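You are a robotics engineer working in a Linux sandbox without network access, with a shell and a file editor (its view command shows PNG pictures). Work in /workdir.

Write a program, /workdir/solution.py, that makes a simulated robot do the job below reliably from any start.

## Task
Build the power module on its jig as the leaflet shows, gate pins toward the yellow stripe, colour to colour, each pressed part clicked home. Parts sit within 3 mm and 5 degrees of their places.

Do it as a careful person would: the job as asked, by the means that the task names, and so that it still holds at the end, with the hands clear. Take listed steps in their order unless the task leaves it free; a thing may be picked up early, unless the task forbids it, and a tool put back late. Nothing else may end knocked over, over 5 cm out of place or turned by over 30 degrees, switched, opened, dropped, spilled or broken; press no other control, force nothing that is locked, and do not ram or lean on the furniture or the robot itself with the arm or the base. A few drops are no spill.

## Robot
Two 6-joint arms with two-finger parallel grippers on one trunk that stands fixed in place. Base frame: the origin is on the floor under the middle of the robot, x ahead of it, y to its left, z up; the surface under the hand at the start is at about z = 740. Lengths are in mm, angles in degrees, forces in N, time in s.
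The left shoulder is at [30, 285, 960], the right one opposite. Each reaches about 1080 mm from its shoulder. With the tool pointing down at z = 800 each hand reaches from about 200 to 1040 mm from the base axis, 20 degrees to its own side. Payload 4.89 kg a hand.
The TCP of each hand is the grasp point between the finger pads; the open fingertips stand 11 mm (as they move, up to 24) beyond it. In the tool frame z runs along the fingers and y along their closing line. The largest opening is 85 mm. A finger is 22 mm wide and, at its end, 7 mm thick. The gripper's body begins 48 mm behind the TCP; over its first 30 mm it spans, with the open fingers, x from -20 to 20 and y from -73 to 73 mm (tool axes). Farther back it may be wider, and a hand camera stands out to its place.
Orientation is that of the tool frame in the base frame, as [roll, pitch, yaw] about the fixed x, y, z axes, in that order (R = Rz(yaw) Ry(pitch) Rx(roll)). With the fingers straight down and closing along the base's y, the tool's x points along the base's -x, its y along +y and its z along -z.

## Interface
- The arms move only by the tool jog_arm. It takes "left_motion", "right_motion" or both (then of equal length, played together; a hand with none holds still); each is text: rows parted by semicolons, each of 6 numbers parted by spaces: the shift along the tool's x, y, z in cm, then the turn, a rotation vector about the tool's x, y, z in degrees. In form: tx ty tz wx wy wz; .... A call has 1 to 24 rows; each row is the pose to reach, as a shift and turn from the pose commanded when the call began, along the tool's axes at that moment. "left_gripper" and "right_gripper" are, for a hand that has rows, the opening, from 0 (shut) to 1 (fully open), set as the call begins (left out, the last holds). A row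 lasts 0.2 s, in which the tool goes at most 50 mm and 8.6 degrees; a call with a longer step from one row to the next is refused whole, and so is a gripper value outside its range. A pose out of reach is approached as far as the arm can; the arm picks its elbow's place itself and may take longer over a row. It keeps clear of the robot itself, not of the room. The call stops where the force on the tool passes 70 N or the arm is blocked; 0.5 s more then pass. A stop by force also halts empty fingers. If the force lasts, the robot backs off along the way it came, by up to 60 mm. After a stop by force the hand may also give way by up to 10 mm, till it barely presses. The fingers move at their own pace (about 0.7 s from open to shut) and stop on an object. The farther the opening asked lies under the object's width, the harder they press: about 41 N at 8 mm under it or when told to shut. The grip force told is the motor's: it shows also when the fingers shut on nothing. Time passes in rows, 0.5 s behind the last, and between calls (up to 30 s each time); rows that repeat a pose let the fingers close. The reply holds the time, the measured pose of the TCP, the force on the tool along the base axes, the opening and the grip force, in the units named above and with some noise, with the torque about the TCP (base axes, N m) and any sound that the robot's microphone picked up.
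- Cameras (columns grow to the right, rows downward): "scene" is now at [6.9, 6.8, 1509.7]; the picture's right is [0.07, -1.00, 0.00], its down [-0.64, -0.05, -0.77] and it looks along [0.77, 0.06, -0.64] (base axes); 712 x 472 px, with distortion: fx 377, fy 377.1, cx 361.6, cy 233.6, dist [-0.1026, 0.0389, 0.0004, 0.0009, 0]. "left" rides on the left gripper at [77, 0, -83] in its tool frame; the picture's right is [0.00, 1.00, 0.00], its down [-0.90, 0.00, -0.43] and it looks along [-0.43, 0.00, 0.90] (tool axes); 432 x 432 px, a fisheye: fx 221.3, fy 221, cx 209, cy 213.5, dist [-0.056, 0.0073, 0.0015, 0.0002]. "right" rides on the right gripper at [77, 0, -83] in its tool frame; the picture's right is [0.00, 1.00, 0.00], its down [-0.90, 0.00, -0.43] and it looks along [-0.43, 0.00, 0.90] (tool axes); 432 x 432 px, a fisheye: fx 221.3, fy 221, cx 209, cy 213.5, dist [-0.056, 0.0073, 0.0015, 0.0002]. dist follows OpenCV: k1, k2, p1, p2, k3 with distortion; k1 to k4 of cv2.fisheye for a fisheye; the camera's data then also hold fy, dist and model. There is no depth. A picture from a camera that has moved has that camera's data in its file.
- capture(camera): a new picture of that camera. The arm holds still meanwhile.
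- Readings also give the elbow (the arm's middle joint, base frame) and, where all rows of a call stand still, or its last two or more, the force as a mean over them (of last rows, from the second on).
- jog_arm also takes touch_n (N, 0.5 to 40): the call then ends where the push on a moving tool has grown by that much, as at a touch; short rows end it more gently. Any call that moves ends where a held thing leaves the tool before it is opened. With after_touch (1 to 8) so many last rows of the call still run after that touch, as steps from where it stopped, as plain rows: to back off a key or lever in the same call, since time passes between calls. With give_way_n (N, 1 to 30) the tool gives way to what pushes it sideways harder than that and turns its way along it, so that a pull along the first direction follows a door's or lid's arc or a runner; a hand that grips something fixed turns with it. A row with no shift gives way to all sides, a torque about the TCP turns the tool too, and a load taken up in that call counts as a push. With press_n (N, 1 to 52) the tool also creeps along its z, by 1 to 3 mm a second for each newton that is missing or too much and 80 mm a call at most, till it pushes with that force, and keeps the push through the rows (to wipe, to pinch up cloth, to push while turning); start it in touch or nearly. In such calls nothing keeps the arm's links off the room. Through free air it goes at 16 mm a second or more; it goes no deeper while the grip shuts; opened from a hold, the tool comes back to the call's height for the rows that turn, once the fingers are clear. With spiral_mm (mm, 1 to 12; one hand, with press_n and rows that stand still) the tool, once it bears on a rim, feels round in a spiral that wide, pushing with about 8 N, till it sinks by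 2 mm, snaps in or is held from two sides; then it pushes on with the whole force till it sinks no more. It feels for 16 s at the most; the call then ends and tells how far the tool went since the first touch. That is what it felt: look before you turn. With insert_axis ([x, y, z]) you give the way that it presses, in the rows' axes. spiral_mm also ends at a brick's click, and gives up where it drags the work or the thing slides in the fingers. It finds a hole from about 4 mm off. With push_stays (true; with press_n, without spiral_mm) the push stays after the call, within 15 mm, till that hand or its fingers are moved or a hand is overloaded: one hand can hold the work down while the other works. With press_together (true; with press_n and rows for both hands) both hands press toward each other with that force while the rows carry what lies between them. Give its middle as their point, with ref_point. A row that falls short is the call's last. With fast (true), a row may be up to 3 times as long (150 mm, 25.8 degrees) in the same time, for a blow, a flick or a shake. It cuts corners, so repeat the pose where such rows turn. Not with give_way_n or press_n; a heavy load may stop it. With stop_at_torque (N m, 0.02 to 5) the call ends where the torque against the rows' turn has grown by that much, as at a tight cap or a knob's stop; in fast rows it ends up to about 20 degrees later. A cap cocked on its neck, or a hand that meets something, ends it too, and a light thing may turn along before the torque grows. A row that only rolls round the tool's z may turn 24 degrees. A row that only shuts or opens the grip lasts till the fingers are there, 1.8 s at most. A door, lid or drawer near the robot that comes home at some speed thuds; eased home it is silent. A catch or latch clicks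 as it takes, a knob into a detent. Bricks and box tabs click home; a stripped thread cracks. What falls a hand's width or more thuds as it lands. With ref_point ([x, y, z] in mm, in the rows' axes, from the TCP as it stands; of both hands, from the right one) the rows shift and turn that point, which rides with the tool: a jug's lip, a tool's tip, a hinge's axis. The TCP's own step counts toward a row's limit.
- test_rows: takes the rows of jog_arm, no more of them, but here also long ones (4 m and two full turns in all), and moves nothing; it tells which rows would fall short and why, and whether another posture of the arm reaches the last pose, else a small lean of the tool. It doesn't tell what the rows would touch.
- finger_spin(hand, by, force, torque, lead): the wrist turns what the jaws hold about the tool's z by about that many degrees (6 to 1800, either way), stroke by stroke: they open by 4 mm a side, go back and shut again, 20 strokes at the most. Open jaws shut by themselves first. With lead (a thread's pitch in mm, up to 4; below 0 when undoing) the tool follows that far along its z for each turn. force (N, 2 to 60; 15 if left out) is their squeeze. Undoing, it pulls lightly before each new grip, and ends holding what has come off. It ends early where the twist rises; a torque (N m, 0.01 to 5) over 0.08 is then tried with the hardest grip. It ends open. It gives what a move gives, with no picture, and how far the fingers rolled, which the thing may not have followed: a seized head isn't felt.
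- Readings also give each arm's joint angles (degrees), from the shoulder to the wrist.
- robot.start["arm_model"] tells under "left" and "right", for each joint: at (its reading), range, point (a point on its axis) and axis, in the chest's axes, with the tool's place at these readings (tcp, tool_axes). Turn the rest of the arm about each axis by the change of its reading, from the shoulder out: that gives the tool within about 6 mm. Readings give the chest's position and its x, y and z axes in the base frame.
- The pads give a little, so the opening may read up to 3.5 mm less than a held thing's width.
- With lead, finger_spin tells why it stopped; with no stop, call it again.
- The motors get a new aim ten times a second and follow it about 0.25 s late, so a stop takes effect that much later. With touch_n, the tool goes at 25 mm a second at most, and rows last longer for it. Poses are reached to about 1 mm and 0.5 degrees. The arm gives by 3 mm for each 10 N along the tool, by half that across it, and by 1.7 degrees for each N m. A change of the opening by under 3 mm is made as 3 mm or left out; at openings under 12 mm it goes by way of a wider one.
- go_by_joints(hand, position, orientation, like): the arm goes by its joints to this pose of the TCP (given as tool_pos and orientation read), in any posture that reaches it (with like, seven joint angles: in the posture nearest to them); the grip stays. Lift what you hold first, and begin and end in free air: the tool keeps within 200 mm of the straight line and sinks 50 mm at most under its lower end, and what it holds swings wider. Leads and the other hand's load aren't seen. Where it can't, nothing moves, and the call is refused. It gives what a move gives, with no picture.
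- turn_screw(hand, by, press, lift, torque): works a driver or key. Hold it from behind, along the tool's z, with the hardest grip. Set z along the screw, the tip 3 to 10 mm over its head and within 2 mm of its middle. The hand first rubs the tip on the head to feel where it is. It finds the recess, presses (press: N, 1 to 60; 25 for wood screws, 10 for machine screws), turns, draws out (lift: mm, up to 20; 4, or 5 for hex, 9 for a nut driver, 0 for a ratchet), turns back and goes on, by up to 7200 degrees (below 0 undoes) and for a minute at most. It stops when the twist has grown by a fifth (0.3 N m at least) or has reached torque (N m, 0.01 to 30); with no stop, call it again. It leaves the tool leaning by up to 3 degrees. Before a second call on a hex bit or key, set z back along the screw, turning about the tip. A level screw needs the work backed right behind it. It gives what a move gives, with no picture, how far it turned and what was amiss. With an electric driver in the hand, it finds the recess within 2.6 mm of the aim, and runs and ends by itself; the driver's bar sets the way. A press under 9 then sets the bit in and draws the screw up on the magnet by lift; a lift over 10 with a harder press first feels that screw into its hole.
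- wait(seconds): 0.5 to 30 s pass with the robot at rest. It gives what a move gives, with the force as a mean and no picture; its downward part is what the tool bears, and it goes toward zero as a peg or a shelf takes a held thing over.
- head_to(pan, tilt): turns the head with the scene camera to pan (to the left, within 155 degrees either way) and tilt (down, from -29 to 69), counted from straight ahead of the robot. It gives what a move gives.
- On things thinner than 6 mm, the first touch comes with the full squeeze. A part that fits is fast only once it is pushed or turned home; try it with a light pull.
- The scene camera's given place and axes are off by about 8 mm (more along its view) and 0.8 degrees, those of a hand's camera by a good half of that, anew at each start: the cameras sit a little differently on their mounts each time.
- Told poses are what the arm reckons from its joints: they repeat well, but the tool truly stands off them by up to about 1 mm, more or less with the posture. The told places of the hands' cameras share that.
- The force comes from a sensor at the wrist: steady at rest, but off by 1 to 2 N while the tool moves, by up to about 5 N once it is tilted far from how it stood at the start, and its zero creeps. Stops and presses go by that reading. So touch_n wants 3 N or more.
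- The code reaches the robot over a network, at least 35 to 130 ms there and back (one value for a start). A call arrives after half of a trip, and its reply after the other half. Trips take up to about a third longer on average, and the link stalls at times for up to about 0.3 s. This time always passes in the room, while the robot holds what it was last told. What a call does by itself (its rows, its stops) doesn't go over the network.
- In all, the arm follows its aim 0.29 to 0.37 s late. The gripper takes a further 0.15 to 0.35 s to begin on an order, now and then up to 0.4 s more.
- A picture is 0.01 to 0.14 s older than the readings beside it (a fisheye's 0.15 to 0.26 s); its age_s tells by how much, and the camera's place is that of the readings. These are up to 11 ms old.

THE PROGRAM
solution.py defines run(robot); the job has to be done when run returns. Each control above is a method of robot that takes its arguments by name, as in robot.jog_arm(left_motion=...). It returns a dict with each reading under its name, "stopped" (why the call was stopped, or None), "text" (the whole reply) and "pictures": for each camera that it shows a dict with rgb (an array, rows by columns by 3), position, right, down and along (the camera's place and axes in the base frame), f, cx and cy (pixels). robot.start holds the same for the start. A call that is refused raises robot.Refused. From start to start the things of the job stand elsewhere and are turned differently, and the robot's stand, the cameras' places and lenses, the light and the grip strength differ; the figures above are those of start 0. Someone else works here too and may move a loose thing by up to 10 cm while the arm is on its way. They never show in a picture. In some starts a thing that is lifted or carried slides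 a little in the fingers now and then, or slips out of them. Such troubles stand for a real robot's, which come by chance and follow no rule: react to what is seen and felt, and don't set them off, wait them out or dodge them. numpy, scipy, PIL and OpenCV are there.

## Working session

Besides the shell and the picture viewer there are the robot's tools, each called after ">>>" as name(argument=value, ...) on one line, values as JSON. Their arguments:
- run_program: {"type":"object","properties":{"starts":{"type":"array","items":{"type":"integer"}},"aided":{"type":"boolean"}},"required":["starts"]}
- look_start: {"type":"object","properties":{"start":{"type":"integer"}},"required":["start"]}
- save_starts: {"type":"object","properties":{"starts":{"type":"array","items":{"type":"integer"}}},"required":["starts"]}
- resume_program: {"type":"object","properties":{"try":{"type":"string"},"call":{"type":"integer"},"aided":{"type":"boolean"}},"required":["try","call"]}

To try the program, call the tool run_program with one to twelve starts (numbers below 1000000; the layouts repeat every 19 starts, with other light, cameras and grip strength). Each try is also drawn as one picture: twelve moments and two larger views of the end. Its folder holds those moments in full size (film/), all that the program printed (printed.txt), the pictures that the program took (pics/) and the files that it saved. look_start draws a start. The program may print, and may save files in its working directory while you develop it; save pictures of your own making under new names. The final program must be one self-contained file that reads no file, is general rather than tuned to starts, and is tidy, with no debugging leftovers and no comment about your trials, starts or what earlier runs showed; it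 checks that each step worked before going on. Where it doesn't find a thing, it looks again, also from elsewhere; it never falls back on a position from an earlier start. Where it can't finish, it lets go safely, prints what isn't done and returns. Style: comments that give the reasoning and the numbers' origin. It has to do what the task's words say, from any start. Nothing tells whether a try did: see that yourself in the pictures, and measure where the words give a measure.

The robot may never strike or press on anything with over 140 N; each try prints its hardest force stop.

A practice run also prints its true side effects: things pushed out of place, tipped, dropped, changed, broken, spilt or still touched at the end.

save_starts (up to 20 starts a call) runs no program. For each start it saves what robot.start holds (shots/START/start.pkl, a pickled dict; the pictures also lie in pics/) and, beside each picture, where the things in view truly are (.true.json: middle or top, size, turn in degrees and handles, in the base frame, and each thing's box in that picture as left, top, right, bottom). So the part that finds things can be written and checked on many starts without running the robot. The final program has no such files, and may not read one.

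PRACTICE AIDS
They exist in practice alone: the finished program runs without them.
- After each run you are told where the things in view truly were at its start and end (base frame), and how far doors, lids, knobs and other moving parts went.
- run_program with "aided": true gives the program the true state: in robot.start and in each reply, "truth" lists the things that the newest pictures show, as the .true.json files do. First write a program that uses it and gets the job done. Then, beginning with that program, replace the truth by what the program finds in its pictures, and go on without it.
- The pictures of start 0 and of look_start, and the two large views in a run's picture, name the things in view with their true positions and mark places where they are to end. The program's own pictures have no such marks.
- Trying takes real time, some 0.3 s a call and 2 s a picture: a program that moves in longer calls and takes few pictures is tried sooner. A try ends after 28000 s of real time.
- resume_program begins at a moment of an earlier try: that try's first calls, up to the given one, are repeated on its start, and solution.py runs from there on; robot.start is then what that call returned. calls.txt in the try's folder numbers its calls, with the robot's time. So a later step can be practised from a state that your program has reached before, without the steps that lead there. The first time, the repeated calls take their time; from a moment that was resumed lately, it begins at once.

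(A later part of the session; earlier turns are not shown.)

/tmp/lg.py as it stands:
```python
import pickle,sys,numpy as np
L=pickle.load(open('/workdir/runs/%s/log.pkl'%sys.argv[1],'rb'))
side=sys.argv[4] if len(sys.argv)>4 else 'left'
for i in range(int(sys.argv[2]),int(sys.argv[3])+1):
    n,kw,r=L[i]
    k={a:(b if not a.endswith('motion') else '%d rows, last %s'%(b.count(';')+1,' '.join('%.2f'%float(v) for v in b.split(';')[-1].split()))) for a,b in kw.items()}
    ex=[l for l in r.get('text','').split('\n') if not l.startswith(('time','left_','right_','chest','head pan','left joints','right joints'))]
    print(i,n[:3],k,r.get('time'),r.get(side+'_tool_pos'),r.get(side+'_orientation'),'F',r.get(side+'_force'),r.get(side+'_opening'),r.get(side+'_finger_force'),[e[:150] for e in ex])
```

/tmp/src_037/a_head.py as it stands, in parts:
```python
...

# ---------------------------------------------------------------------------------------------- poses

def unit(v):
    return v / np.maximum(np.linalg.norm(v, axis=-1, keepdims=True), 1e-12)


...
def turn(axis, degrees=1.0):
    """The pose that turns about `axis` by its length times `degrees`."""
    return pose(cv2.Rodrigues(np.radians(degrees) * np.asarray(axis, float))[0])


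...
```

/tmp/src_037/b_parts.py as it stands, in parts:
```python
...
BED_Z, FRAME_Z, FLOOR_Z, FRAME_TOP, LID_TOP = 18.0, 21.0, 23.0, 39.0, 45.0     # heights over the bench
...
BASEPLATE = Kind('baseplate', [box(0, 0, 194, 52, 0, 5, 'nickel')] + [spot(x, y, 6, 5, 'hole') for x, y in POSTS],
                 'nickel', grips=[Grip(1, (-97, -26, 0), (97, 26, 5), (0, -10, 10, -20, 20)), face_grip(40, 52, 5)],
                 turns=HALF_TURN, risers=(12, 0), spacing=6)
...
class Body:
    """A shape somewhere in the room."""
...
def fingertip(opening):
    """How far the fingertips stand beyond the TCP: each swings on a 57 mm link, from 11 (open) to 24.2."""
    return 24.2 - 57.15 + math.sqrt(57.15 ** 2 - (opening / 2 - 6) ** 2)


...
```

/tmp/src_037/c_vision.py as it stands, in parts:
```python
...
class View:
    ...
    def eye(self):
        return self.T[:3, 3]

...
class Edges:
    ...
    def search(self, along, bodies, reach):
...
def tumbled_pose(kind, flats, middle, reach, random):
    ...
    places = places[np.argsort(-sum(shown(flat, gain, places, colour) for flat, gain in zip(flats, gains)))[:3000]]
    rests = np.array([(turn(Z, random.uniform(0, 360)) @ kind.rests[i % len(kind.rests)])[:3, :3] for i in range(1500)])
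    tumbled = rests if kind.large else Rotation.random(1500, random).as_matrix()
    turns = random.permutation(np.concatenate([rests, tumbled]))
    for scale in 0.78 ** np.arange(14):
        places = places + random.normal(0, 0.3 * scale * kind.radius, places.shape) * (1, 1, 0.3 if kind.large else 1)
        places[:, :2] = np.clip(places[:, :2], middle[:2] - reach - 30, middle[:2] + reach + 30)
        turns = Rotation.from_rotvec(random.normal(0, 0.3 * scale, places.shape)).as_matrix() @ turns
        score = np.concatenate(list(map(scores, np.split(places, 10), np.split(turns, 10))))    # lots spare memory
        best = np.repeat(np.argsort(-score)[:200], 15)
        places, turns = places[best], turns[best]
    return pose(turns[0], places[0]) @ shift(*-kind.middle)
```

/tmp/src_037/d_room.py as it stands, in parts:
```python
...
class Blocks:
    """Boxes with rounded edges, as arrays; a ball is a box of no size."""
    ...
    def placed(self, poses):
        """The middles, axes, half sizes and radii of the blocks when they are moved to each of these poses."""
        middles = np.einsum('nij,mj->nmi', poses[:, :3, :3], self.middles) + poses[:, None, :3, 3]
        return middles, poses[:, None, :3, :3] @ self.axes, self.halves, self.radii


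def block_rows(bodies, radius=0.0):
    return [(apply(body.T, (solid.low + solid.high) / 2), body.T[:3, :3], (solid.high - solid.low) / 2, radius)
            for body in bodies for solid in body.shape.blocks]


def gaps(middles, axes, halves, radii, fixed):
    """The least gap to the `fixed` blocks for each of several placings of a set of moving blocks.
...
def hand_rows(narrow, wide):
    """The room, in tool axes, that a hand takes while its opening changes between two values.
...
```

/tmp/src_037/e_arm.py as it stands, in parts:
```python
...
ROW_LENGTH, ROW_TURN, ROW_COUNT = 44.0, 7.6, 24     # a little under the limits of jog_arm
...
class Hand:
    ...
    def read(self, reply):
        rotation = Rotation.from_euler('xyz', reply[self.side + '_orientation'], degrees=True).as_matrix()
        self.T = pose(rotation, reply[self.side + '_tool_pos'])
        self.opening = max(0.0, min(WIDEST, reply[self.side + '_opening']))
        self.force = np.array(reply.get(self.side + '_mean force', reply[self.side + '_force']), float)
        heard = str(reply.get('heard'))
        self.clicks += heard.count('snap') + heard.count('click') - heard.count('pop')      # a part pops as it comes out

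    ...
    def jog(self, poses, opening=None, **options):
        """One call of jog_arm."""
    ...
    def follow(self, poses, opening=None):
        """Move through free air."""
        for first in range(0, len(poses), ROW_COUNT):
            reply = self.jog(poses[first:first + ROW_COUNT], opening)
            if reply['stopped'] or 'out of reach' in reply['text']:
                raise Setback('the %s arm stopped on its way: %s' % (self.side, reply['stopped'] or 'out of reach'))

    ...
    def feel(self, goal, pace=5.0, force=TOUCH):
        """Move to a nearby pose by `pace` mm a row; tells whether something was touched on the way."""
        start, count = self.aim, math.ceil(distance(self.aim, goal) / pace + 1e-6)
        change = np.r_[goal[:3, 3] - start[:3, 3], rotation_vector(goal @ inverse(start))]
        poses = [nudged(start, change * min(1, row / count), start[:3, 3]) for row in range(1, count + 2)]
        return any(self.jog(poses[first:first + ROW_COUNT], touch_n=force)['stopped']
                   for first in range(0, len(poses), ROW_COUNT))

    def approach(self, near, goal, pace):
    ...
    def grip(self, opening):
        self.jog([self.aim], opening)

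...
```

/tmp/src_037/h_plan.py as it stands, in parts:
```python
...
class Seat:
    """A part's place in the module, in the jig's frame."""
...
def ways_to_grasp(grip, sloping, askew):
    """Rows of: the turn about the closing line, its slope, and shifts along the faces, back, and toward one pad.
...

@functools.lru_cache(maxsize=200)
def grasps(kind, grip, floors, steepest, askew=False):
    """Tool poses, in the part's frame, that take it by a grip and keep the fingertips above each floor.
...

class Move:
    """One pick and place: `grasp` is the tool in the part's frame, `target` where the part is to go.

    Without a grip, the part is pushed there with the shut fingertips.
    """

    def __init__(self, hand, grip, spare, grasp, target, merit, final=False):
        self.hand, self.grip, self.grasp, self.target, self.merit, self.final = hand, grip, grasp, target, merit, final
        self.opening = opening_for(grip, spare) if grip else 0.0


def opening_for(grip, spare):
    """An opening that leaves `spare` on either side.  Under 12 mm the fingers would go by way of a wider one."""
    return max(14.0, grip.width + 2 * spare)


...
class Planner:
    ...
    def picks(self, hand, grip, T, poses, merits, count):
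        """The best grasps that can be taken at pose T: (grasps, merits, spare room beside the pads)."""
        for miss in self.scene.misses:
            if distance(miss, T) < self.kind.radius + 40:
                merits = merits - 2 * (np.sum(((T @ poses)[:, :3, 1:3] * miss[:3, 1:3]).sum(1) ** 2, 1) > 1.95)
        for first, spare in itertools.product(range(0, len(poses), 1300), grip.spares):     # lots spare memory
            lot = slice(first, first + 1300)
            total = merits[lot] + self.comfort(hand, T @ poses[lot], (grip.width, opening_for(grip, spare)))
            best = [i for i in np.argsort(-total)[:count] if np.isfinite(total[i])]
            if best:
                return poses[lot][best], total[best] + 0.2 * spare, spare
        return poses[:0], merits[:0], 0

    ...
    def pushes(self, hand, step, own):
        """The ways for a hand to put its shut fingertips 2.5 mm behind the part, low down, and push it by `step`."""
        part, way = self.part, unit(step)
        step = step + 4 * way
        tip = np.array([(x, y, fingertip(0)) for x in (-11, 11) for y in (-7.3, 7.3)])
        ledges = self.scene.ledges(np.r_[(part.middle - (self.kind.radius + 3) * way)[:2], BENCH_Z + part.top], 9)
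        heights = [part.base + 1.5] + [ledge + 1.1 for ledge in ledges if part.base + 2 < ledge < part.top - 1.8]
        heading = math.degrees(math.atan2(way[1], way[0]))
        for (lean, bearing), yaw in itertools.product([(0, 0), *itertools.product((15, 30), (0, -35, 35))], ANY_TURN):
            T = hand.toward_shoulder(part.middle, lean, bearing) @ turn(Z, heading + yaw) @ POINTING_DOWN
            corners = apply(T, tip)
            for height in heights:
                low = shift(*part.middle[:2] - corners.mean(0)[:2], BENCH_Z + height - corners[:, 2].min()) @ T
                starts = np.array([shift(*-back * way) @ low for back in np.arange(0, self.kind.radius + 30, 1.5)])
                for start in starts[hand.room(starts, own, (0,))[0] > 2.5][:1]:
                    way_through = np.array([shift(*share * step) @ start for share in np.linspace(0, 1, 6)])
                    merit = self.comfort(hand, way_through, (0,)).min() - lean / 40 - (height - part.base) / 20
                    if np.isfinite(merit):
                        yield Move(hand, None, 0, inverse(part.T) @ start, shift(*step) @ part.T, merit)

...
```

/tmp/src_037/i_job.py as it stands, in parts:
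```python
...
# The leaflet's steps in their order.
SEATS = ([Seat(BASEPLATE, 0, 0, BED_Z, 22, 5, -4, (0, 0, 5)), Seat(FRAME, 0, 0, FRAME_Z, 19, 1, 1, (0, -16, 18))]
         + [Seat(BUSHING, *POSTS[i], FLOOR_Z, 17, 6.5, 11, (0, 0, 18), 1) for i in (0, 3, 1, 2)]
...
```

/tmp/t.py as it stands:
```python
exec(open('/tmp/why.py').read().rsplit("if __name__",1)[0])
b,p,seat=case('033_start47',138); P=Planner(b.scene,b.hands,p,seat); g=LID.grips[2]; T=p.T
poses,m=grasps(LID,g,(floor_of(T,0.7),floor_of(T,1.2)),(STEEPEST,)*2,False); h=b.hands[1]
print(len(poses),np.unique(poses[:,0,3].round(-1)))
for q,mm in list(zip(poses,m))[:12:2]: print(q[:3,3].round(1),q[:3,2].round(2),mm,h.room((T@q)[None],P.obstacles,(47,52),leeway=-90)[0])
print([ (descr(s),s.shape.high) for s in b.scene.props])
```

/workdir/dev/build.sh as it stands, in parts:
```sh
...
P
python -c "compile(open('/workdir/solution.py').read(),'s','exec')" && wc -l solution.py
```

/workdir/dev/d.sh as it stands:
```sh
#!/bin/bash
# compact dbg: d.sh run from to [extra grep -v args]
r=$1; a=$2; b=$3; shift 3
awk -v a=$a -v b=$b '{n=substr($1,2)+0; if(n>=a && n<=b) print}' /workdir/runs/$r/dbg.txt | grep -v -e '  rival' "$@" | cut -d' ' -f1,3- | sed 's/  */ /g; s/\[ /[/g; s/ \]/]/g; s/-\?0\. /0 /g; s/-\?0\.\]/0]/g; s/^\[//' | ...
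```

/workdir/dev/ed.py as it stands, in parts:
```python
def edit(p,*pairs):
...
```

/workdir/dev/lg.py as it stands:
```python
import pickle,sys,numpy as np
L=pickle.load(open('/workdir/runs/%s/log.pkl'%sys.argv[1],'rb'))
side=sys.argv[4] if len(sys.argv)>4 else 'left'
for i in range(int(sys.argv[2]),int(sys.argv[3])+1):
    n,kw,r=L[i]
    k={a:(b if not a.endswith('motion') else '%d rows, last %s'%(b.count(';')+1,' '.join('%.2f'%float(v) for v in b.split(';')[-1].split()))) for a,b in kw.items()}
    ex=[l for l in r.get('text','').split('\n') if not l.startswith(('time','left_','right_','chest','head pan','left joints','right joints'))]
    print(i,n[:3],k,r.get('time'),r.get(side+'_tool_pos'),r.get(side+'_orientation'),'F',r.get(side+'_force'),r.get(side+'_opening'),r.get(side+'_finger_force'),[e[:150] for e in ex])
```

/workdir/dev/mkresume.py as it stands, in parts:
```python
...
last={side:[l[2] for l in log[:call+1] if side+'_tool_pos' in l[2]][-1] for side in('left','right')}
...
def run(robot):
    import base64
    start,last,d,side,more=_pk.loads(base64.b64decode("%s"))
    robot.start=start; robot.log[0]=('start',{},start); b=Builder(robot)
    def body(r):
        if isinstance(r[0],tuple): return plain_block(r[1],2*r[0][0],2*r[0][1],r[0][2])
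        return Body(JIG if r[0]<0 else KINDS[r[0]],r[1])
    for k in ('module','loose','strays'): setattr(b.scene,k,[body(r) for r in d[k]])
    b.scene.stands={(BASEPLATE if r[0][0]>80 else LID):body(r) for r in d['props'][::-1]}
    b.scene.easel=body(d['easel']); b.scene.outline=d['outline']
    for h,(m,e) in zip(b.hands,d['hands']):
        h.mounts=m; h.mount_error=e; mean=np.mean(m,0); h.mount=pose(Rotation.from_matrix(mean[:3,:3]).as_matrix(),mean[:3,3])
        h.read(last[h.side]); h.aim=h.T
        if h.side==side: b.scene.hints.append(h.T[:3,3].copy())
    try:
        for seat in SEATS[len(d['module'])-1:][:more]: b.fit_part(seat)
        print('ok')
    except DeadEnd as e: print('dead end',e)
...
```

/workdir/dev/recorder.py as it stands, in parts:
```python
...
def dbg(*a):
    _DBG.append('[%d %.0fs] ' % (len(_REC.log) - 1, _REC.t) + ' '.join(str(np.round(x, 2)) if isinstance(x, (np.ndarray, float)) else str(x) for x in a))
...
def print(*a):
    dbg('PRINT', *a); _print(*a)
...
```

View /tmp/a.png

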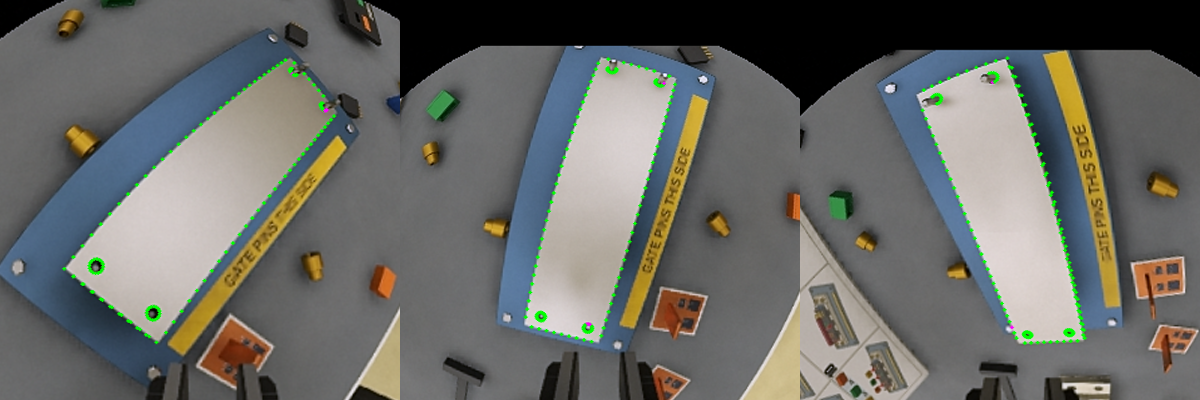

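```bash
cd /workdir; python3 - <<'E'
exec(open('dev/ed.py').read())
edit('src/h_plan.py',(("@functools.lru_cache(maxsize=200)\ndef grasps","class Move:"),'''def rated_grasps(ways, kind, grip, floors, steepest, askew):
    """Those of the `ways` that hold the part, as tool poses in its frame, and their merits.

    A grasp is the better, the more of the faces it holds, the nearer to their middle, and the less it leans.
    """
    angle, slope, offset, back, aside = ways.T
    normals, levels = floors[:, :3], floors[:, 3]
    down = -unit(normals[0] - grip.line * (normals[0] @ grip.line))
    # The tool's axes as it takes the part, and as it sets it down, when the pads have squared the part.
    taking, setting = (np.c_[np.cross(grip.line, down), grip.line, down]
                       @ Rotation.from_euler('YX', np.c_[angle, tilt], degrees=True).as_matrix()
                       for tilt in (slope, 0 * slope))
    leans = np.degrees(np.arccos(np.clip(-np.c_[taking[..., 2] @ normals[0], setting[..., 2] @ normals[1]], -1, 1)))
    middles = grip.middle + offset[:, None] * taking[..., 0] + aside[:, None] * taking[..., 1]
    lag = grip.width / 2 * np.abs(np.sin(np.radians(slope)))        # one fingertip is behind the other
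    along, across = setting[..., 2] @ grip.face.T, setting[..., 0] @ grip.face.T
    between = np.abs(across - offset[:, None]) <= 11
    # The tips go as deep as both floors allow, but no more than 4 mm past the faces, nor the part into the palm.
    limits = [(middles @ normal - level - np.abs(normal @ R)[:, :2] @ (11, grip.width / 2 + 12))
              / np.maximum(-R[..., 2] @ normal, 0.1) for R, normal, level in zip((taking, setting), normals, levels)]
    limits += [np.where(between, along, -99).max(1) + 4 + lag,
               (setting[..., 2] @ (kind.corners - grip.middle).T).min(1) + 34 + 99 * kind.large]
    depth = np.min(limits, 0) - back
    bite = (depth - lag)[:, None] - along
    held = between & (bite > 0) & (bite < 37 - 2 * lag[:, None])
    share = held.sum(1) / min(len(grip.face), 130)
    off_middle = np.abs(offset if kind.large else np.sum(across * held, 1) / np.maximum(held.sum(1), 1))
    merits = 3 * np.minimum(share, 0.7) - 0.08 * off_middle ** 0.9 - 0.02 * np.abs(offset) - 0.1 * back \\
        - np.sum(leans ** 2, 1) / 3000 - (0.05 if askew else 0.15) * np.abs(slope) - 0.3 * np.abs(aside)
    poses = np.tile(np.eye(4), (len(ways), 1, 1))
    poses[:, :3, :3] = taking
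    poses[:, :3, 3] = middles + (depth - fingertip(grip.width))[:, None] * taking[..., 2]
    # A small part that reaches less than 5 mm between the pads may be squeezed out at their tips.
    good = np.all(leans < steepest, 1) & (share > (0.5 if kind.large and not askew else 0.2)) \\
        & (kind.large | askew | ((bite * held).max(1) > 5))
    if askew:       # pads that meet a part by two corners turn it the wrong way, unless friction holds it: 20 degrees
        good &= np.abs(slope) < 20 + np.degrees(np.arctan(held.sum(1) / 22 / grip.width))
        hand = Blocks(hand_rows(*[opening_for(grip, grip.spares[-1])] * 2))
        good[good] = gaps(*hand.placed(poses[good]), Blocks(block_rows([Body(kind, turn(Z, grip.spin))]))) > 0.4
    return poses[good], merits[good]


@functools.lru_cache(maxsize=100)
def grasps(kind, grip, floors, steepest, askew=False):
    """Tool poses, in the part's frame, that take it by a grip and keep the fingertips above each floor.

    The closing line stays level.  Only for a plate, which has no other grip to offer when it lies far away,
    may it slope, and for a part that lies `askew` on the first floor.  Returns the poses and their merits, the best
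    first.
    """
    floors = np.array(floors)
    if np.any(np.abs(floors[:, :3] @ grip.line) > ((0.85, 0.6) if askew else 0.1)):
        return np.zeros((0, 4, 4)), np.zeros(0)
    ways = ways_to_grasp(grip, kind.large and min(steepest) > 45, askew)
    lots = [rated_grasps(lot, kind, grip, floors, steepest, askew) for lot in in_lots(ways, 400)]
    poses, merits = map(np.concatenate, zip(*lots))
    order = np.argsort(merits.round(9), kind='stable')[::-1]
    return (poses[order, None] @ np.array([turn(Z, 180), np.eye(4)])).reshape(-1, 4, 4), merits[order].repeat(2)


'''),("""        for first, spare in itertools.product(range(0, len(poses), 1300), grip.spares):     # lots spare memory
            lot = slice(first, first + 1300)
""","""        for lot, spare in itertools.product(in_lots(np.arange(len(poses)), 1300), grip.spares):
"""))
edit('src/a_head.py',("""# ---------------------------------------------------------------------------------------------- poses
""","""def in_lots(rows, size):
    return [rows[first:first + size] for first in range(0, len(rows), size)]


# ---------------------------------------------------------------------------------------------- poses
"""))
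edit('src/c_vision.py',("np.split(places, 10), np.split(turns, 10))))    # lots spare memory","in_lots(places, 300), in_lots(turns, 300))))"))
edit('src/e_arm.py',("""        for first in range(0, len(poses), ROW_COUNT):
            reply = self.jog(poses[first:first + ROW_COUNT], opening)
""","""        for rows in in_lots(poses, ROW_COUNT):
            reply = self.jog(rows, opening)
"""),("""        return any(self.jog(poses[first:first + ROW_COUNT], touch_n=force)['stopped']
                   for first in range(0, len(poses), ROW_COUNT))
""","""        return any(self.jog(rows, touch_n=force)['stopped'] for rows in in_lots(poses, ROW_COUNT))
"""))
E
python3 /tmp/t.py | tail -3; sed -n 70,78p runs/037_start108/calls.txt; for r in 100 102 104 105 106 107; do echo "-- $r"; grep -B4 -e 'PRINT the fingers' -e 'PRINT the .* does not lie' -e 'PRINT the .* pushed' runs/037_start$r/dbg.txt | grep -v -e rival -e found -e stray | cut -d' ' -f1,3- | sed 's/  */ /g' | cut -c1-150; done
```

```text
locate 145
plan baseplate stops 1 left w 52.0 lean 0.59 5.06 to [700. 584. 740.] merit 4.47 13
(<__main__.Body object at 0x7f3199415f60>, <__main__.Move object at 0x7f31990e2ad0>) 185 0.7382972240447998
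70 159.3 s jog_arm
71 162.3 s jog_arm
72 178.3 s jog_arm
73 179.3 s jog_arm
74 180.2 s jog_arm
75 180.7 s jog_arm
76 181.6 s jog_arm
77 183.3 s jog_arm
78 183.4 s capture
-- 100
[136 plan bushing stops 1 left w 13.8 lean 45.0 45.0 to [700. -4. 740.05] merit 2.64 25
[140 hover fit True [1.32] 1.84 [631.26 95.5 746.9 ]
[142 at grasp [-0.1 0.14 0.52] [0.08 0. 0.12]
[143 opening 0.0 13.8
[145 PRINT the fingers did not get hold of the bushing as they should
-- 102
[81 plan frame stops 0 left w 59.0 lean 0.0 0.0 to [820.17 50.17 761. ] merit 2.17 2
[84 hover fit True [-0.18 -0.32] -0.99 [780.36 362.81 749. ]
[84 PRINT the frame does not lie as it seemed to
-- 104
[430 plan push right [1045.17 -216.38 743.5 ] [-52. 0. 0.] 30.0
[434 PRINT the header has to be pushed into the open first
[441 survey 11 3 [1022.99 -216.78 743.5 ] 45
[441 located header [1.16 1.16 1.15 1.15 1.15 1.15] [1031.83 -216.47 743.5 ] [0. 1. 0.]
[441 -> 1.16 False [1031.83 -216.47 743.5 ] -7.79
[441 plan push right [1031.83 -216.47 743.5 ] [-60. 0. 0.] 30.0
[447 PRINT the header has to be pushed into the open first
-- 105
[570 plan lid stops 0 left w 47.0 lean 0.0 0.0 to [876.28 49.09 779. ] merit -0.28 2
[572 hover fit True [-0.15] -0.98 [ 748.12 -149.26 743. ]
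[572 PRINT the lid does not lie as it seemed to
-- 106
[424 plan header stops 1 right w 18.0 lean 45.0 45.0 to [ 748. -184. 740.] merit 0.74 20
[426 hover fit True [1.01] 0.57 [ 682.18 -402.02 743.5 ]
[426 PRINT the header does not lie as it seemed to
-- 107
[233 plan bushing stops 2 left w 13.8 lean 22.5 22.5 to [755.79 120.5 746.9 ] merit 4.59 167
[235 hover fit True [-0.15] -0.99 [1024.73 216.85 746.9 ]
[235 PRINT the bushing does not lie as it seemed to
```

```bash
cd /workdir; dev/d.sh 037_start100 145 175 -e '  dropped' -e stray -e located | head -12; python3 /tmp/lg.py 037_start104 432 434 right | cut -c1-330;  python3 /tmp/lg.py 037_start104 445 447 right | cut -c1-330; dev/d.sh 037_start104 447 470 -e found -e '  dropped' -e stray -e located; grep -l 'plan push' runs/02[45]*/dbg.txt; grep -h 'plan header' runs/025_start28/dbg.txt | cut -c1-120 | tail -6; python3 /tmp/lg.py 037_start100 140 144 left | cut -c1-230
```

```text
145 PRINT the fingers did not get hold of the bushing as they should
152 survey 10 3 [631.26 95.5 746.9] 45
154 found yellow cover 1.82 [687.24 65.27 745.5]
154 found bushing 1.4 [700.74 105.43 746.9]
154 plan bushing stops 1 left w 13.8 lean 45.0 45.0 to [700 140 740.05] merit 2.66 25
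156 found yellow cover 1.96 [687.2 65.02 745.5]
156 found bushing 1.42 [700.99 104.86 746.9]
156 plan bushing stops 1 left w 13.8 lean 45.0 45.0 to [700 140 740.05] merit 2.66 25
160 hover fit True [1.26] 1.73 [700.8 104.74 746.9]
162 at grasp [-0.03 -0.53 -0.06] [0.05 0.1 0.15]
168 set down -0.06 [-1.4 -0.5 0]
170 plan bushing stops 0 left w 13.8 lean 0.0 0.0 to [805.24 -37.44 763.] merit 2.14 2
432 jog {'touch_n': 3.5, 'right_motion': '8 rows, last -0.36 -1.66 2.98 0.03 -0.05 0.03'} 830.0 [1062.1, -218.7, 778.9] [150.3, -5.9, 91.6] F [1.0, -1.1, -1.3] 0.0 23.2 []
433 jog {'touch_n': 3.5, 'right_motion': '6 rows, last -0.13 -0.59 1.04 0.07 -0.04 0.01'} 832.0 [1061.9, -218.6, 766.9] [150.4, -5.9, 91.6] F [0.5, -0.5, -1.1] 0.0 23.2 []
434 jog {'touch_n': 7.0, 'right_motion': '12 rows, last 0.13 -4.53 -2.55 0.04 -0.04 0.01'} 834.0 [1039.8, -219.2, 768.6] [150.2, -5.9, 91.6] F [0.0, -1.4, 1.6] 0.0 23.0 ["stopped in row 7 (right hand): the force on the tool changed by as much as was asked; the commanded pose now lies on the row's line, as far along as t"]
445 jog {'touch_n': 3.5, 'right_motion': '8 rows, last 0.36 1.70 2.99 0.02 0.03 -0.03'} 867.0 [1049.0, -218.7, 778.8] [-150.6, 6.0, -88.5] F [0.8, -0.2, -0.5] 0.0 25.3 []
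446 jog {'touch_n': 3.5, 'right_motion': '6 rows, last 0.13 0.60 1.03 0.02 0.03 -0.03'} 869.0 [1048.6, -218.8, 766.7] [-150.6, 6.0, -88.5] F [1.1, -1.3, -1.0] 0.0 25.3 []
447 jog {'touch_n': 7.0, 'right_motion': '13 rows, last -0.16 5.23 -2.94 0.02 0.03 -0.03'} 871.4 [1014.6, -219.4, 768.5] [-150.2, 6.0, -88.5] F [0.0, -0.9, 1.4] 0.0 25.1 ["stopped in row 9 (right hand): the force on the tool changed by as much as was asked; the commanded pose now lies on the row's line, as far along as t"]
447 PRINT the header has to be pushed into the open first
454 survey 11 3 [997.79 -216.95 743.5] 45
454 -> 1.08 False [1007.58 -216.11 743.5] -7.04
454 plan header stops 2 right w 26.0 lean 22.5 22.5 to [718.5 -100.74 743.5] merit 1.01 110
457 at grasp [0.06 0.12 0.59] [-0.05 0 -0.13]
463 set down -0.6 [1.3 -0.5 1.5]
465 plan header stops 1 right w 18.0 lean 45.0 45.0 to [712. -112. 740] merit 0.61 19
467 plan header stops 1 right w 18.0 lean 45.0 45.0 to [712. -112. 740] merit 0.61 19
469 hover fit True [1.18] 1.24 [712.08 -112.11 743.5]
runs/024_start28/dbg.txt
runs/025_start27/dbg.txt
140 cap {'camera': 'left'} None None None F None None None ['taken']
141 jog {'touch_n': 3.5, 'left_motion': '9 rows, last -2.50 -0.00 2.48 0.00 -0.00 -0.07'} 272.6 [643.2, 83.6, 777.5] [-179.8, -45.0, 134.2] F [0.7, -2.4, 1.2] 22.8 0.0 []
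142 jog {'touch_n': 3.5, 'left_motion': '6 rows, last -0.85 -0.01 0.84 -0.03 -0.00 -0.04'} 274.5 [643.1, 83.6, 765.2] [-179.8, -45.0, 134.2] F [0.5, -2.8, 1.4] 22.8 0.0 []
143 jog {'left_motion': '1 rows, last 0.00 0.00 0.00 0.00 0.00 0.00', 'left_gripper': 0.0} 276.0 [643.1, 83.6, 765.2] [179.6, -44.7, 134.6] F [0.5, -2.4, 1.5] 0.0 26.6 []
144 jog {'left_motion': '1 rows, last 0.00 0.00 0.00 0.00 0.00 0.00', 'left_gripper': np.float64(0.26823529411764707)} 277.5 [643.0, 83.6, 765.2] [179.6, -44.7, 134.6] F [0.5, -2.6, 1.5] 22.8 0.2 []grep: runs/025_start28/dbg.txt: No such file or directory
```

```bash
cd /workdir; python3 - <<'E'
exec(open('dev/ed.py').read())
edit('src/h_plan.py',("heights = [part.base + 1.5] + [ledge + 1.1 for ledge in ledges if part.base + 2 < ledge < part.top - 1.8]","heights = [part.base + 2.5] + [ledge + 1.1 for ledge in ledges if part.base + 2 < ledge < part.top - 1.8]"))
E
cp runs/037_start109/log.pkl runs/037_start108/log.pkl; python3 dev/mkresume.py 037_start108 76 L84 2; rm runs/037_start108/log.pkl; python3 - <<'E'
s=open('/workdir/solution.py').read()
s=s.replace("h.read(last[h.side]); h.aim=h.T","h.read(robot._r.start); h.aim=h.T").replace("if h.side==side: b.scene","if h.side=='left': b.scene")
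open('/workdir/solution.py','w').write(s)
E
```

```text
2218 solution.py
```

>>> resume_program(try="037_start108", call=76)

```text
start 108: the program ran to its end; ended at 398 s after 105 calls; force stops 0; side effects: none; picture: runs/038_start108/film.png
truly, at the start (base frame, mm): module baseplate middle [918.0, 299.0, 754.0], turned -99.0 degrees; case frame middle [818.0, 365.0, 749.0], turned -94.0 degrees; die substrate middle [733.0, 125.0, 758.0], turned -85.0 degrees; die substrate middle [715.0, 202.0, 758.0], turned -105.0 degrees; die substrate middle [695.0, 365.0, 758.0], turned 167.0 degrees; corner bushing middle [729.0, 46.0, 747.0], turned 62.0 degrees; corner bushing middle [959.0, 41.0, 747.0], turned 31.0 degrees; corner bushing middle [909.0, -143.0, 747.0], turned 45.0 degrees; gate pin header middle [977.0, -88.0, 743.0], turned 35.0 degrees; gate pin header middle [782.0, -92.0, 743.0], turned -49.0 degrees; gate pin header middle [861.0, -102.0, 743.0], turned 33.0 degrees; red supply terminal middle [710.0, -168.0, 759.0], turned -54.0 degrees; blue supply terminal middle [750.0, -160.0, 759.0], turned -64.0 degrees; module lid middle [867.0, -232.0, 755.0], turned -50.0 degrees; orange lug cover middle [659.0, -1.0, 745.0], turned 107.0 degrees; green lug cover middle [963.0, -2.0, 745.0], turned 57.0 degrees
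truly, at the end (base frame, mm): module baseplate middle [820.0, 50.0, 760.0], turned 90.0 degrees; case frame middle [820.0, 50.0, 770.0], turned -90.0 degrees; die substrate middle [733.0, 125.0, 758.0], turned -85.0 degrees; die substrate middle [719.0, 201.0, 759.0], turned -112.0 degrees; corner bushing middle [729.0, 46.0, 747.0], turned 62.0 degrees; corner bushing middle [959.0, 41.0, 747.0], turned 31.0 degrees; corner bushing middle [909.0, -143.0, 747.0], turned 45.0 degrees; corner bushing middle [887.0, 93.0, 747.0], turned -92.0 degrees; gate pin header middle [977.0, -88.0, 743.0], turned 35.0 degrees; gate pin header middle [782.0, -92.0, 743.0], turned -49.0 degrees; gate pin header middle [861.0, -102.0, 743.0], turned 33.0 degrees; red supply terminal middle [710.0, -168.0, 759.0], turned -54.0 degrees; blue supply terminal middle [750.0, -160.0, 759.0], turned -64.0 degrees; module lid middle [867.0, -232.0, 755.0], turned -50.0 degrees; orange lug cover middle [659.0, -1.0, 745.0], turned 107.0 degrees; green lug cover middle [963.0, -2.0, 745.0], turned 57.0 degrees
the baseplate slipped out of the fingers
ok
```

```bash
cd /workdir; dev/d.sh 038_start108 0 90 -e found -e '  dropped' -e stray -e located -e survey; python3 /tmp/lg.py 038_start108 19 24 left | cut -c1-290
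```

```text
0 missing ['baseplate']
0 ===== 0 baseplate
8 -> 1.09 True [820.03 49.32 768.92] -90.16
14 -> 1.08 True [819.95 48.95 769.39] 89.87
14 plan baseplate stops 1 left w 52.0 lean 2.4 3.12 to [700 584. 740] merit 4.48 13
18 at grasp [-0.26 0.34 -0.21] [-0.24 0.04 0.19]
25 set down 4.49 [-0.3 0.5 -1.8]
27 plan baseplate stops 0 left w 52.0 lean 0.0 0.0 to [820.07 49.57 758.] merit 2.2 2
29 plan baseplate stops 0 left w 52.0 lean 0.0 0.0 to [820.07 49.57 758.] merit 2.2 2
32 hover fit True [1.45] 1.89 [700.39 583.32 742.5]
34 at grasp [0.01 0.13 -0.21] [0.1 -0.3 -0.05]
37 PRINT the baseplate slipped out of the fingers
46 -> 1.2 True [772.7 259.73 755.46] -149.63
52 -> 1.2 True [772.69 259.8 755.73] -149.61
52 plan baseplate stops 1 left w 52.0 lean 6.88 4.41 to [700 584. 740] merit 4.57 13
56 at grasp [0.49 -0.16 0.4] [-0.03 -0.06 0.31]
62 set down 5.42 [-0.7 -0.3 -2.3]
64 plan baseplate stops 0 left w 52.0 lean 0.0 0.0 to [820.07 49.57 758.] merit 2.2 2
66 plan baseplate stops 0 left w 52.0 lean 0.0 0.0 to [820.07 49.57 758.] merit 2.2 2
68 hover fit True [1.43] 1.88 [700.02 583.41 742.5]
70 at grasp [-0.21 0.58 0.29] [0 0 -0.18]
75 in hand 0.92 [-0.22 -0.14 1.17] [-0.18 0.22 0.19]
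75 module 0.94 [-0.2 0.08 0] 0.03
77 feel [-0.05 0.1 -1.37] F [0.6 0.5 -2.5] o 52.1
83 press 6 True -0.48 [-1.27 0.37 5.45] lean 0 5.0 clicks 0
84 ===== 1 frame
85 plan frame stops 0 left w 59.0 lean 0.0 0.0 to [819.88 49.65 761.] merit 2.17 2
87 plan frame stops 0 left w 59.0 lean 0.0 0.0 to [819.88 49.65 761.] merit 2.17 2
90 hover fit True [1.38 1.11] 1.75 [818.08 364.7 749.]
19 jog {'left_motion': '1 rows, last 0.00 0.00 0.00 0.00 0.00 0.00', 'left_gripper': 0.0} 230.2 [820.4, 48.2, 783.6] [-179.8, -2.4, 89.7] F [0.1, -0.4, 0.6] 52.1 38.5 []
20 jog {'left_motion': '1 rows, last 0.15 -0.01 -3.85 -0.11 0.02 0.09'} 231.3 [820.7, 48.3, 821.7] [-179.8, -2.4, 89.7] F [-0.3, -0.1, -4.8] 52.1 38.2 []
21 jog {'left_motion': '24 rows, last 45.78 -10.54 1.95 0.42 -1.74 179.76'} 236.8 [716.9, 507.8, 822.0] [178.8, 2.6, -90.3] F [0.2, 0.0, -4.6] 52.1 38.0 []
22 jog {'left_motion': '4 rows, last -7.61 1.71 0.39 -0.27 -0.09 -30.11'} 238.4 [700.6, 583.5, 822.1] [179.8, 3.3, -60.1] F [0.4, 0.3, -4.1] 52.1 38.4 []
23 jog {'left_motion': '2 rows, last 0.07 0.01 1.29 0.06 0.07 -0.03'} 239.6 [700.8, 583.3, 808.7] [179.8, 3.2, -59.9] F [0.4, -0.1, -4.1] 52.1 38.0 []
24 jog {'touch_n': 3.5, 'left_motion': '10 rows, last 0.22 0.01 4.32 0.07 0.04 0.03'} 242.3 [700.2, 584.2, 765.6] [-179.8, 3.0, -59.9] F [0.2, 0.3, -3.7] 52.1 39.0 []
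```

```bash
cd /workdir; python3 /tmp/lg.py 038_start108 34 37 left | cut -c1-330; python3 /tmp/lg.py 038_start108 70 73 left | cut -c1-200; python3 /tmp/lg.py 029_start44 37 40 right | cut -c1-330; grep -h slipped runs/0{1[4-9],2[0-5],37}_*/printed.txt | sort | uniq -c | sort -rn
```

```text
34 jog {'touch_n': 3.5, 'left_motion': '6 rows, last -0.00 -0.00 1.19 -0.03 0.10 0.02'} 259.9 [700.5, 583.4, 761.5] [-179.9, 0.3, 120.0] F [-0.3, -0.5, 0.2] 61.2 0.1 []
35 jog {'left_motion': '1 rows, last 0.00 0.00 0.00 0.00 0.00 0.00', 'left_gripper': 0.0} 261.9 [700.6, 583.5, 761.7] [-180.0, 0.1, 120.0] F [0.1, 0.8, 2.3] 52.1 39.1 []
36 jog {'left_motion': '2 rows, last -0.01 0.01 -4.85 -0.02 -0.00 -0.02'} 263.0 [699.7, 583.0, 809.5] [-180.0, 0.1, 120.0] F [-0.3, 0.3, -4.9] 52.1 38.6 []
37 jog {'left_motion': '22 rows, last -52.22 -16.32 0.00 -0.26 -0.00 -149.83'} 266.6 [783.3, 209.1, 810.2] [179.7, -0.1, -135.5] F [-0.3, 0.3, -0.3] 1.0 1.6 ['stopped in row 15 (left hand): the held thing left the tool; the commanded pose is now the measured one']
70 jog {'touch_n': 3.5, 'left_motion': '6 rows, last 0.00 -0.02 1.20 0.00 -0.00 0.06'} 335.0 [700.6, 583.2, 761.0] [180.0, 0.0, 90.0] F [-0.6, 0.1, 0.4] 61.2 0.1 []
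71 jog {'left_motion': '1 rows, last 0.00 0.00 0.00 0.00 0.00 0.00', 'left_gripper': 0.0} 336.9 [700.4, 583.1, 761.1] [-179.9, 0.0, 89.9] F [0.3, 0.2, 0.2] 52.1 38.6 []
72 jog {'left_motion': '2 rows, last -0.02 0.01 -4.88 0.07 -0.00 -0.02'} 338.1 [699.8, 583.2, 810.0] [-179.9, 0.1, 90.0] F [0.1, 0.1, -5.3] 52.1 38.7 []
73 jog {'left_motion': '24 rows, last -53.31 12.05 -0.00 -0.05 -0.16 -179.90'} 343.6 [819.0, 49.8, 809.9] [179.7, 0.0, -90.4] F [-0.4, 0.7, -5.7] 52.1 39.2 []
37 jog {'touch_n': 3.5, 'right_motion': '6 rows, last -0.01 -0.01 1.19 0.07 -0.03 0.08'} 264.5 [785.3, -460.4, 761.0] [179.8, -0.1, -115.5] F [0.1, -0.1, 0.1] 60.7 0.0 []
38 jog {'right_motion': '1 rows, last 0.00 0.00 0.00 0.00 0.00 0.00', 'right_gripper': 0.0} 266.5 [785.5, -460.4, 761.2] [179.9, -0.1, -115.5] F [-1.2, 0.1, 0.2] 52.1 35.3 []
39 jog {'right_motion': '2 rows, last -0.00 0.01 -4.88 -0.02 0.04 -0.11'} 267.6 [785.3, -460.4, 809.6] [179.9, 0.1, -115.5] F [-0.5, 0.2, -4.7] 52.1 35.5 []
40 jog {'right_motion': '23 rows, last -50.26 20.17 -0.03 -0.15 -0.11 154.22'} 272.1 [816.0, 22.9, 808.5] [179.9, 0.3, 106.6] F [-0.1, 0.0, -0.2] 0.0 21.0 ['stopped in row 19 (right hand): the held thing left the tool; the commanded pose is now the measured one']
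     11 the bushing slipped out of the fingers
     10 the baseplate slipped out of the fingers
      5 the green cover slipped out of the fingers
      4 the header slipped out of the fingers
      3 the substrate slipped out of the fingers
      3 the orange cover slipped out of the fingers
      3 the lid slipped out of the fingers
      2 the shorting bar slipped out of the fingers
      1 the yellow cover slipped out of the fingers
      1 the frame slipped out of the fingers
      1 the blue terminal slipped out of the fingers
```

```bash
cd /workdir; cat > /tmp/t.py <<'E'
import glob,re,numpy as np,collections,pickle
D=collections.defaultdict(list)
for f in sorted(glob.glob('runs/*/dbg.txt')):
    run=f.split('/')[1]
    if int(run[:3])<14: continue
    kind=None
    for l in open(f):
        m=re.search(r'===== \d+ (.*)',l)
        if m: kind=m[1]
        m=re.search(r'in hand \S+ \[(.*?)\] \[(.*?)\]',l)
        if m: D[kind].append((run,np.array(m[1].split(),float),np.array(m[2].split(),float)))
for k,v in D.items(): print(k,len(v),[(r,p.round(1).tolist(),w.round(1).tolist()) for r,p,w in v if np.abs(p).max()>2.2 or np.abs(w).max()>1.5])
for f in sorted(glob.glob('runs/*/dbg.txt')):
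    run=f.split('/')[1]
    if int(run[:3])<14: continue
    t=open(f).read()
    s=re.findall(r'\[(\d+) (\d+)s\] PRINT the (.*) slipped',t)
    if s: print(run[:3]+'/'+run[9:],' '.join('%s@%s'%(k[:6],c) for c,_,k in s),end='; ')
E
python3 /tmp/t.py
```

```text
baseplate 79 [('016_start16', [0.0, 0.1, 6.2], [-0.4, 0.5, -0.3]), ('016_start20', [-0.0, 0.1, 4.9], [-0.8, 0.5, 0.0]), ('016_start9', [-0.4, -0.1, 4.8], [0.2, 0.3, 0.2]), ('024_start23', [-0.6, -0.4, -0.7], [0.0, 5.2, -0.7]), ('024_start34', [-0.2, -0.7, -5.4], [13.4, 0.1, 0.0]), ('026_start44', [0.3, 0.2, 6.1], [-0.0, 5.0, -0.1])]
frame 75 [('018_start4', [0.1, 0.1, 3.8], [0.7, 0.1, -0.1]), ('024_start34', [-0.6, 0.0, 7.2], [0.6, -0.0, -0.2]), ('026_start46', [0.8, -0.0, -5.8], [0.8, 3.7, -0.1]), ('026_start50', [0.9, -0.1, -6.2], [0.6, 3.1, -0.2]), ('038_start108', [-0.5, -0.2, 4.1], [0.4, 0.1, 0.1])]
lid 53 [('018_start7', [-0.8, -0.1, 3.3], [-0.2, -4.3, 0.2]), ('025_start30', [-0.6, -0.1, 2.8], [-0.7, -3.1, -0.1]), ('025_start37', [-0.7, 0.1, 1.0], [2.4, -0.2, 0.2]), ('025_start39', [-0.6, -0.2, 3.7], [-0.8, -4.1, -0.1]), ('026_start43', [-0.5, -0.1, 1.9], [-1.6, 0.3, 0.2]), ('037_start100', [-0.0, -0.1, 0.8], [-1.8, 0.0, 0.2]), ('037_start103', [-0.3, -0.2, 0.2], [2.0, 0.0, -0.0]), ('037_start104', [-0.2, -0.2, 0.8], [-1.8, 0.1, 0.0])]
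shorting bar 46 [('015_start2', [-1.1, 1.5, 19.1], [-0.1, 6.9, -0.6]), ('015_start2', [1.4, -1.4, -21.8], [0.6, -15.2, 0.1]), ('016_start20', [0.6, 0.0, 3.0], [0.0, 0.0, -0.0]), ('017_start10', [0.4, 0.0, 2.8], [-0.0, 0.0, 0.0]), ('017_start12', [-1.3, -0.0, 4.8], [-0.0, 0.0, -0.0]), ('017_start12', [-0.7, -0.0, 3.7], [0.0, -0.0, 0.0]), ('017_start13', [2.6, 0.0, 0.4], [-0.0, -0.0, 0.0]), ('017_start6', [-1.9, 0.0, 3.4], [0.0, 0.0, -0.0]), ('017_start6', [0.5, -0.0, -3.9], [0.0, 0.0, 0.0]), ('017_start6', [0.2, 0.0, -2.3], [-0.0, -0.0, -0.0]), ('017_start6', [1.9, -0.0, -3.8], [0.0, -0.0, 0.0]), ('017_start6', [1.1, 0.0, -3.3], [0.0, 0.0, 0.0]), ('017_start6', [0.9, 0.0, -4.8], [-0.0, 0.0, 0.0]), ('017_start6', [0.7, 0.0, -4.8], [-0.0, -0.0, 0.0]), ('017_start6', [2.2, 0.0, -5.8], [-0.0, 0.0, 0.0]), ('017_start6', [0.8, -0.0, -5.4], [-0.0, 0.0, -0.0]), ('017_start6', [0.8, -0.0, -4.0], [0.0, -0.0, -0.0]), ('017_start6', [0.4, -0.0, -4.9], [0.0, 0.0, 0.0]), ('017_start6', [1.1, -0.0, -5.4], [-0.0, -0.0, 0.0]), ('017_start6', [0.8, 0.0, -2.9], [0.0, -0.0, 0.0]), ('017_start6', [-0.6, 0.0, -4.9], [0.0, -0.0, -0.0]), ('017_start7', [0.0, 0.0, 2.4], [-0.0, 0.0, 0.0])]
015/4 yellow@718; 016/11 substr@329; 016/16 bushin@143 header@510; 016/19 basepl@65; 016/20 header@469; 016/22 shorti@729; 016/9 header@409; 017/10 blue t@366 lid@562 green @635; 017/7 orange@534 green @583; 018/3 basepl@65 substr@367; 018/7 lid@727; 022/1 basepl@37 frame@94; 024/23 basepl@66 basepl@88; 024/25 basepl@65 bushin@273 bushin@299; 024/34 basepl@65 basepl@77 basepl@133 green @701; 025/27 bushin@216; 025/30 bushin@201; 025/35 bushin@264 header@542 lid@599 green @727 shorti@810; 025/37 bushin@245 bushin@256; 025/39 bushin@207 orange@562; 026/44 basepl@65 basepl@82; 026/46 bushin@255 bushin@281; 026/50 yellow@838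; 029/44 basepl@40; 037/101 orange@535 green @569; 037/102 bushin@155; 037/103 substr@305; 038/108 basepl@37; 
```

```bash
cd /workdir; python3 - <<'E'
exec(open('dev/ed.py').read())
edit('src/h_plan.py',("""    # The tips go as deep as both floors allow, but no more than 4 mm past the faces, nor the part into the palm.
""","""    # The tips go as deep as both floors allow, but not far past the faces, nor till the part meets the palm.
"""),(".max(1) + 4 + lag,",".max(1) + (7 if kind.plate else 4) + lag,"),
("""    merits = 3 * np.minimum(share, 0.7) - 0.08 * off_middle ** 0.9 - 0.02 * np.abs(offset) - 0.1 * back \\
        - np.sum(leans ** 2, 1) / 3000 - (0.05 if askew else 0.15) * np.abs(slope) - 0.3 * np.abs(aside)
""","""    merits = 3 * np.minimum(share, 0.7) - 0.08 * off_middle ** 0.9 - 0.02 * np.abs(offset) - 0.3 * np.abs(aside) \\
        - np.sum(leans ** 2, 1) / 3000 - (0.05 if askew else 0.15) * np.abs(slope) - (0.2 if kind.plate else 0.1) * back
"""))
edit('src/i_job.py',("Seat(BASEPLATE, 0, 0, BED_Z, 22, 5, -4, (0, 0, 5))","Seat(BASEPLATE, 0, 0, BED_Z, 22, 5, -6.5, (0, 0, 5))"))
E
export OMP_NUM_THREADS=1 OPENBLAS_NUM_THREADS=1; cp /tmp/pr_b.txt /tmp/pr_a.txt; python3 dev/planreg.py /workdir/src > /tmp/pr_b.txt 2>&1; wc -l /tmp/pr_[ab].txt; diff <(sed 's/ [-0-9.]*$//' /tmp/pr_a.txt) <(sed 's/ [-0-9.]*$//' /tmp/pr_b.txt) | grep '^[<>]' | sed 's/  */ /g' | sort -k2,3 -s | head -40; cat src/*.py | grep -v 'dbg(' | awk 'length>120'; cat src/f_calibration.py
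```

```text
  209 /tmp/pr_a.txt
  209 /tmp/pr_b.txt
  418 total
< 025_start37 14 NONE
< 23 0 left 52.0 True [904. 241. 769.] [ 0. 0. -1.] [820. -50. 760.]
> 23 0 left 52.0 True [904. 241. 766.] [ 0. 0. -1.] [820. -50. 760.]
< 26 0 left 52.0 True [943. 334. 769.] [ 0. 0. -1.] [820. 50. 760.]
> 26 0 left 52.0 True [943. 334. 766.] [ 0. 0. -1.] [820. 50. 760.]
< 27 0 left 52.0 True [916. 438. 769.] [ 0. 0. -1.] [870. 100. 760.]
> 27 0 left 52.0 True [916. 438. 766.] [ 0. 0. -1.] [870. 100. 760.]
< 27 14 right 47.0 False [ 909. -231. 768.] [ 0. 0.4 -0.9] [760. 320. 740.]
> 27 14 right 47.0 False [ 908. -211. 768.] [ 0. 0.5 -0.9] [760. 320. 740.]
< 29 0 left 52.0 True [958. 349. 769.] [ 0. 0. -1.] [870. 50. 760.]
> 29 0 left 52.0 True [958. 349. 766.] [ 0. 0. -1.] [870. 50. 760.]
< 29 14 right 47.0 False [1002. -286. 768.] [ 0.1 0.5 -0.9] [ 750. -150. 740.]
> 29 14 right 47.0 False [1005. -260. 768.] [ 0.2 0.4 -0.9] [ 750. -150. 740.]
< 30 0 left 52.0 True [902. 273. 769.] [ 0. 0. -1.] [820. 0. 760.]
> 30 0 left 52.0 True [902. 273. 766.] [ 0. 0. -1.] [820. 0. 760.]
< 32 0 left 52.0 True [919. 300. 769.] [ 0. 0. -1.] [820. 50. 760.]
> 32 0 left 52.0 True [919. 300. 766.] [ 0. 0. -1.] [820. 50. 760.]
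< 33 0 left 52.0 True [918. 385. 769.] [ 0. 0. -1.] [820. 50. 760.]
> 33 0 left 52.0 True [918. 385. 766.] [ 0. 0. -1.] [820. 50. 760.]
< 35 0 left 52.0 True [923. 350. 769.] [ 0. 0. -1.] [820. 150. 760.]
> 35 0 left 52.0 True [923. 350. 766.] [ 0. 0. -1.] [820. 150. 760.]
< 35 14 right 47.0 False [ 922. -159. 768.] [ 0. 0.5 -0.9] [740. 380. 740.]
> 35 14 right 47.0 False [ 924. -137. 768.] [ 0. 0.6 -0.8] [740. 380. 740.]
> 37 14 right 47.0 False [ 888. -131. 767.] [ 0. -0.1 -1. ] [ 750. -160. 740.]
< 39 0 left 52.0 True [917. 311. 769.] [ 0. 0. -1.] [820. 0. 760.]
> 39 0 left 52.0 True [917. 311. 766.] [ 0. 0. -1.] [820. 0. 760.]
< 41 0 left 52.0 True [917. 354. 769.] [ 0. 0. -1.] [820. 50. 760.]
> 41 0 left 52.0 True [917. 354. 766.] [ 0. 0. -1.] [820. 50. 760.]
        self.clicks += heard.count('snap') + heard.count('click') - heard.count('pop')      # a part pops as it comes out
        part = max((entry for entry in level if alike(entry[1], part)), key=lambda entry: entry[0], default=(0, part))[1]
                        lean_of(move.target @ move.grasp), 'to', move.target[:3, 3], 'merit', move.merit, len(planner.known))
# ---------------------------------------------------------------------------------------------- calibration

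def find_jig(views):
    """The jig's pose, roughly, from whichever view shows most of it."""
    found = []
    for view in views:
        flat = Flat(view, view.eye, 330, 3.0)
        found += [flat.match(JIG, seed)[0] for seed in flat.seeds(JIG)]
    if not found or max(share for _, share, _ in found) < 0.3:
        raise Setback('the jig is not in sight')
    return max(found, key=lambda match: match[0])[2]


def calibration_poses(hand, jig, obstacles, count=8):
    """Views of the jig that differ as much as can be, since only turns tell where the camera sits."""
    point = apply(jig, np.array([0, 0, BED_Z]))
    poses = np.concatenate([hand.sight_poses(point, reach, slant, bearing, 12)[::2] for reach, slant, bearing in
                            [(170, 0, 0)] + [(195, 26, bearing) for bearing in range(0, 360, 45)] + [(210, 38, 0)]])
    gap, lowest = hand.room(poses, obstacles, (hand.opening,))
    poses = poses[(gap > 15) & (lowest > TRAVEL_HEIGHT + 10)]
    chosen = [poses[np.argmin(poses[:, 2, 2])]]
    while len(chosen) < count:
        chosen.append(max(poses, key=lambda T: min(angle_between(T, other) + 2 * np.degrees(
            np.linalg.norm(T[:3, 2] - other[:3, 2])) for other in chosen)))
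    rolls = hand.posture(np.array([hand.T] + chosen))[0][:, 5]
    return [chosen[i] for i in np.argsort(rolls[1:] * (1 if rolls[0] < 0 else -1))]


def calibrate(hand, views, jig):
    """Set the error of the camera's mount so that all views agree on the jig; returns the jig's pose."""
    sightings = []
    for view in views:
        flat = Flat(view, jig[:3, 3], 220, 2.0)
        body = Body(JIG, flat.match(JIG, jig[:2, 3], slack=24)[0][2])
        body.T, quality = fit(body, [view], [], FREE, reaches=(8, 5, 2.5, 1.5))
        if quality > 0.5:
            sightings.append(Edges(view, body, [], 1.5))
    if len(sightings) < 4:
        raise Setback('the %s camera sees too little of the jig' % hand.side)

    def unpacked(values):
        placed = nudged(jig, np.r_[values[6:8], BENCH_Z - jig[2, 3], 0, 0, values[8]], jig[:3, 3])
        return shift(*values[:3]) @ turn(values[3:6]), placed, values[9:].reshape(-1, 3)

    def residuals(values):
        # The arm's own error, which changes with its posture, is a small shift of each view: 0.3 mm of it
        # weighs like a dozen edge points a third of a pixel off.
        error, placed, slips = unpacked(values)
        return np.concatenate([edges.residuals(placed, shift(*slip) @ edges.view.T @ error)
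                               for edges, slip in zip(sightings, slips)] + [3.5 * slips.ravel()])

    for reach in (4, 2.5, None):        # a view that went astray by itself is drawn back by the others
        values = least_squares(residuals, np.zeros(9 + 3 * len(sightings)), loss='soft_l1', f_scale=0.5, xtol=1e-3).x
        error, jig, slips = unpacked(values)
        hand.mount_error = hand.mount_error @ error
        for view in views:
            view.T = view.T @ error
        if reach:
            sightings = [Edges(view, Body(JIG, jig), [], reach) for view in views]
    dbg('cal', hand.side, hand.mount_error[:3, 3], rotation_vector(hand.mount_error), jig[:3, 3], 'slips', slips.std(0))
    return jig
```

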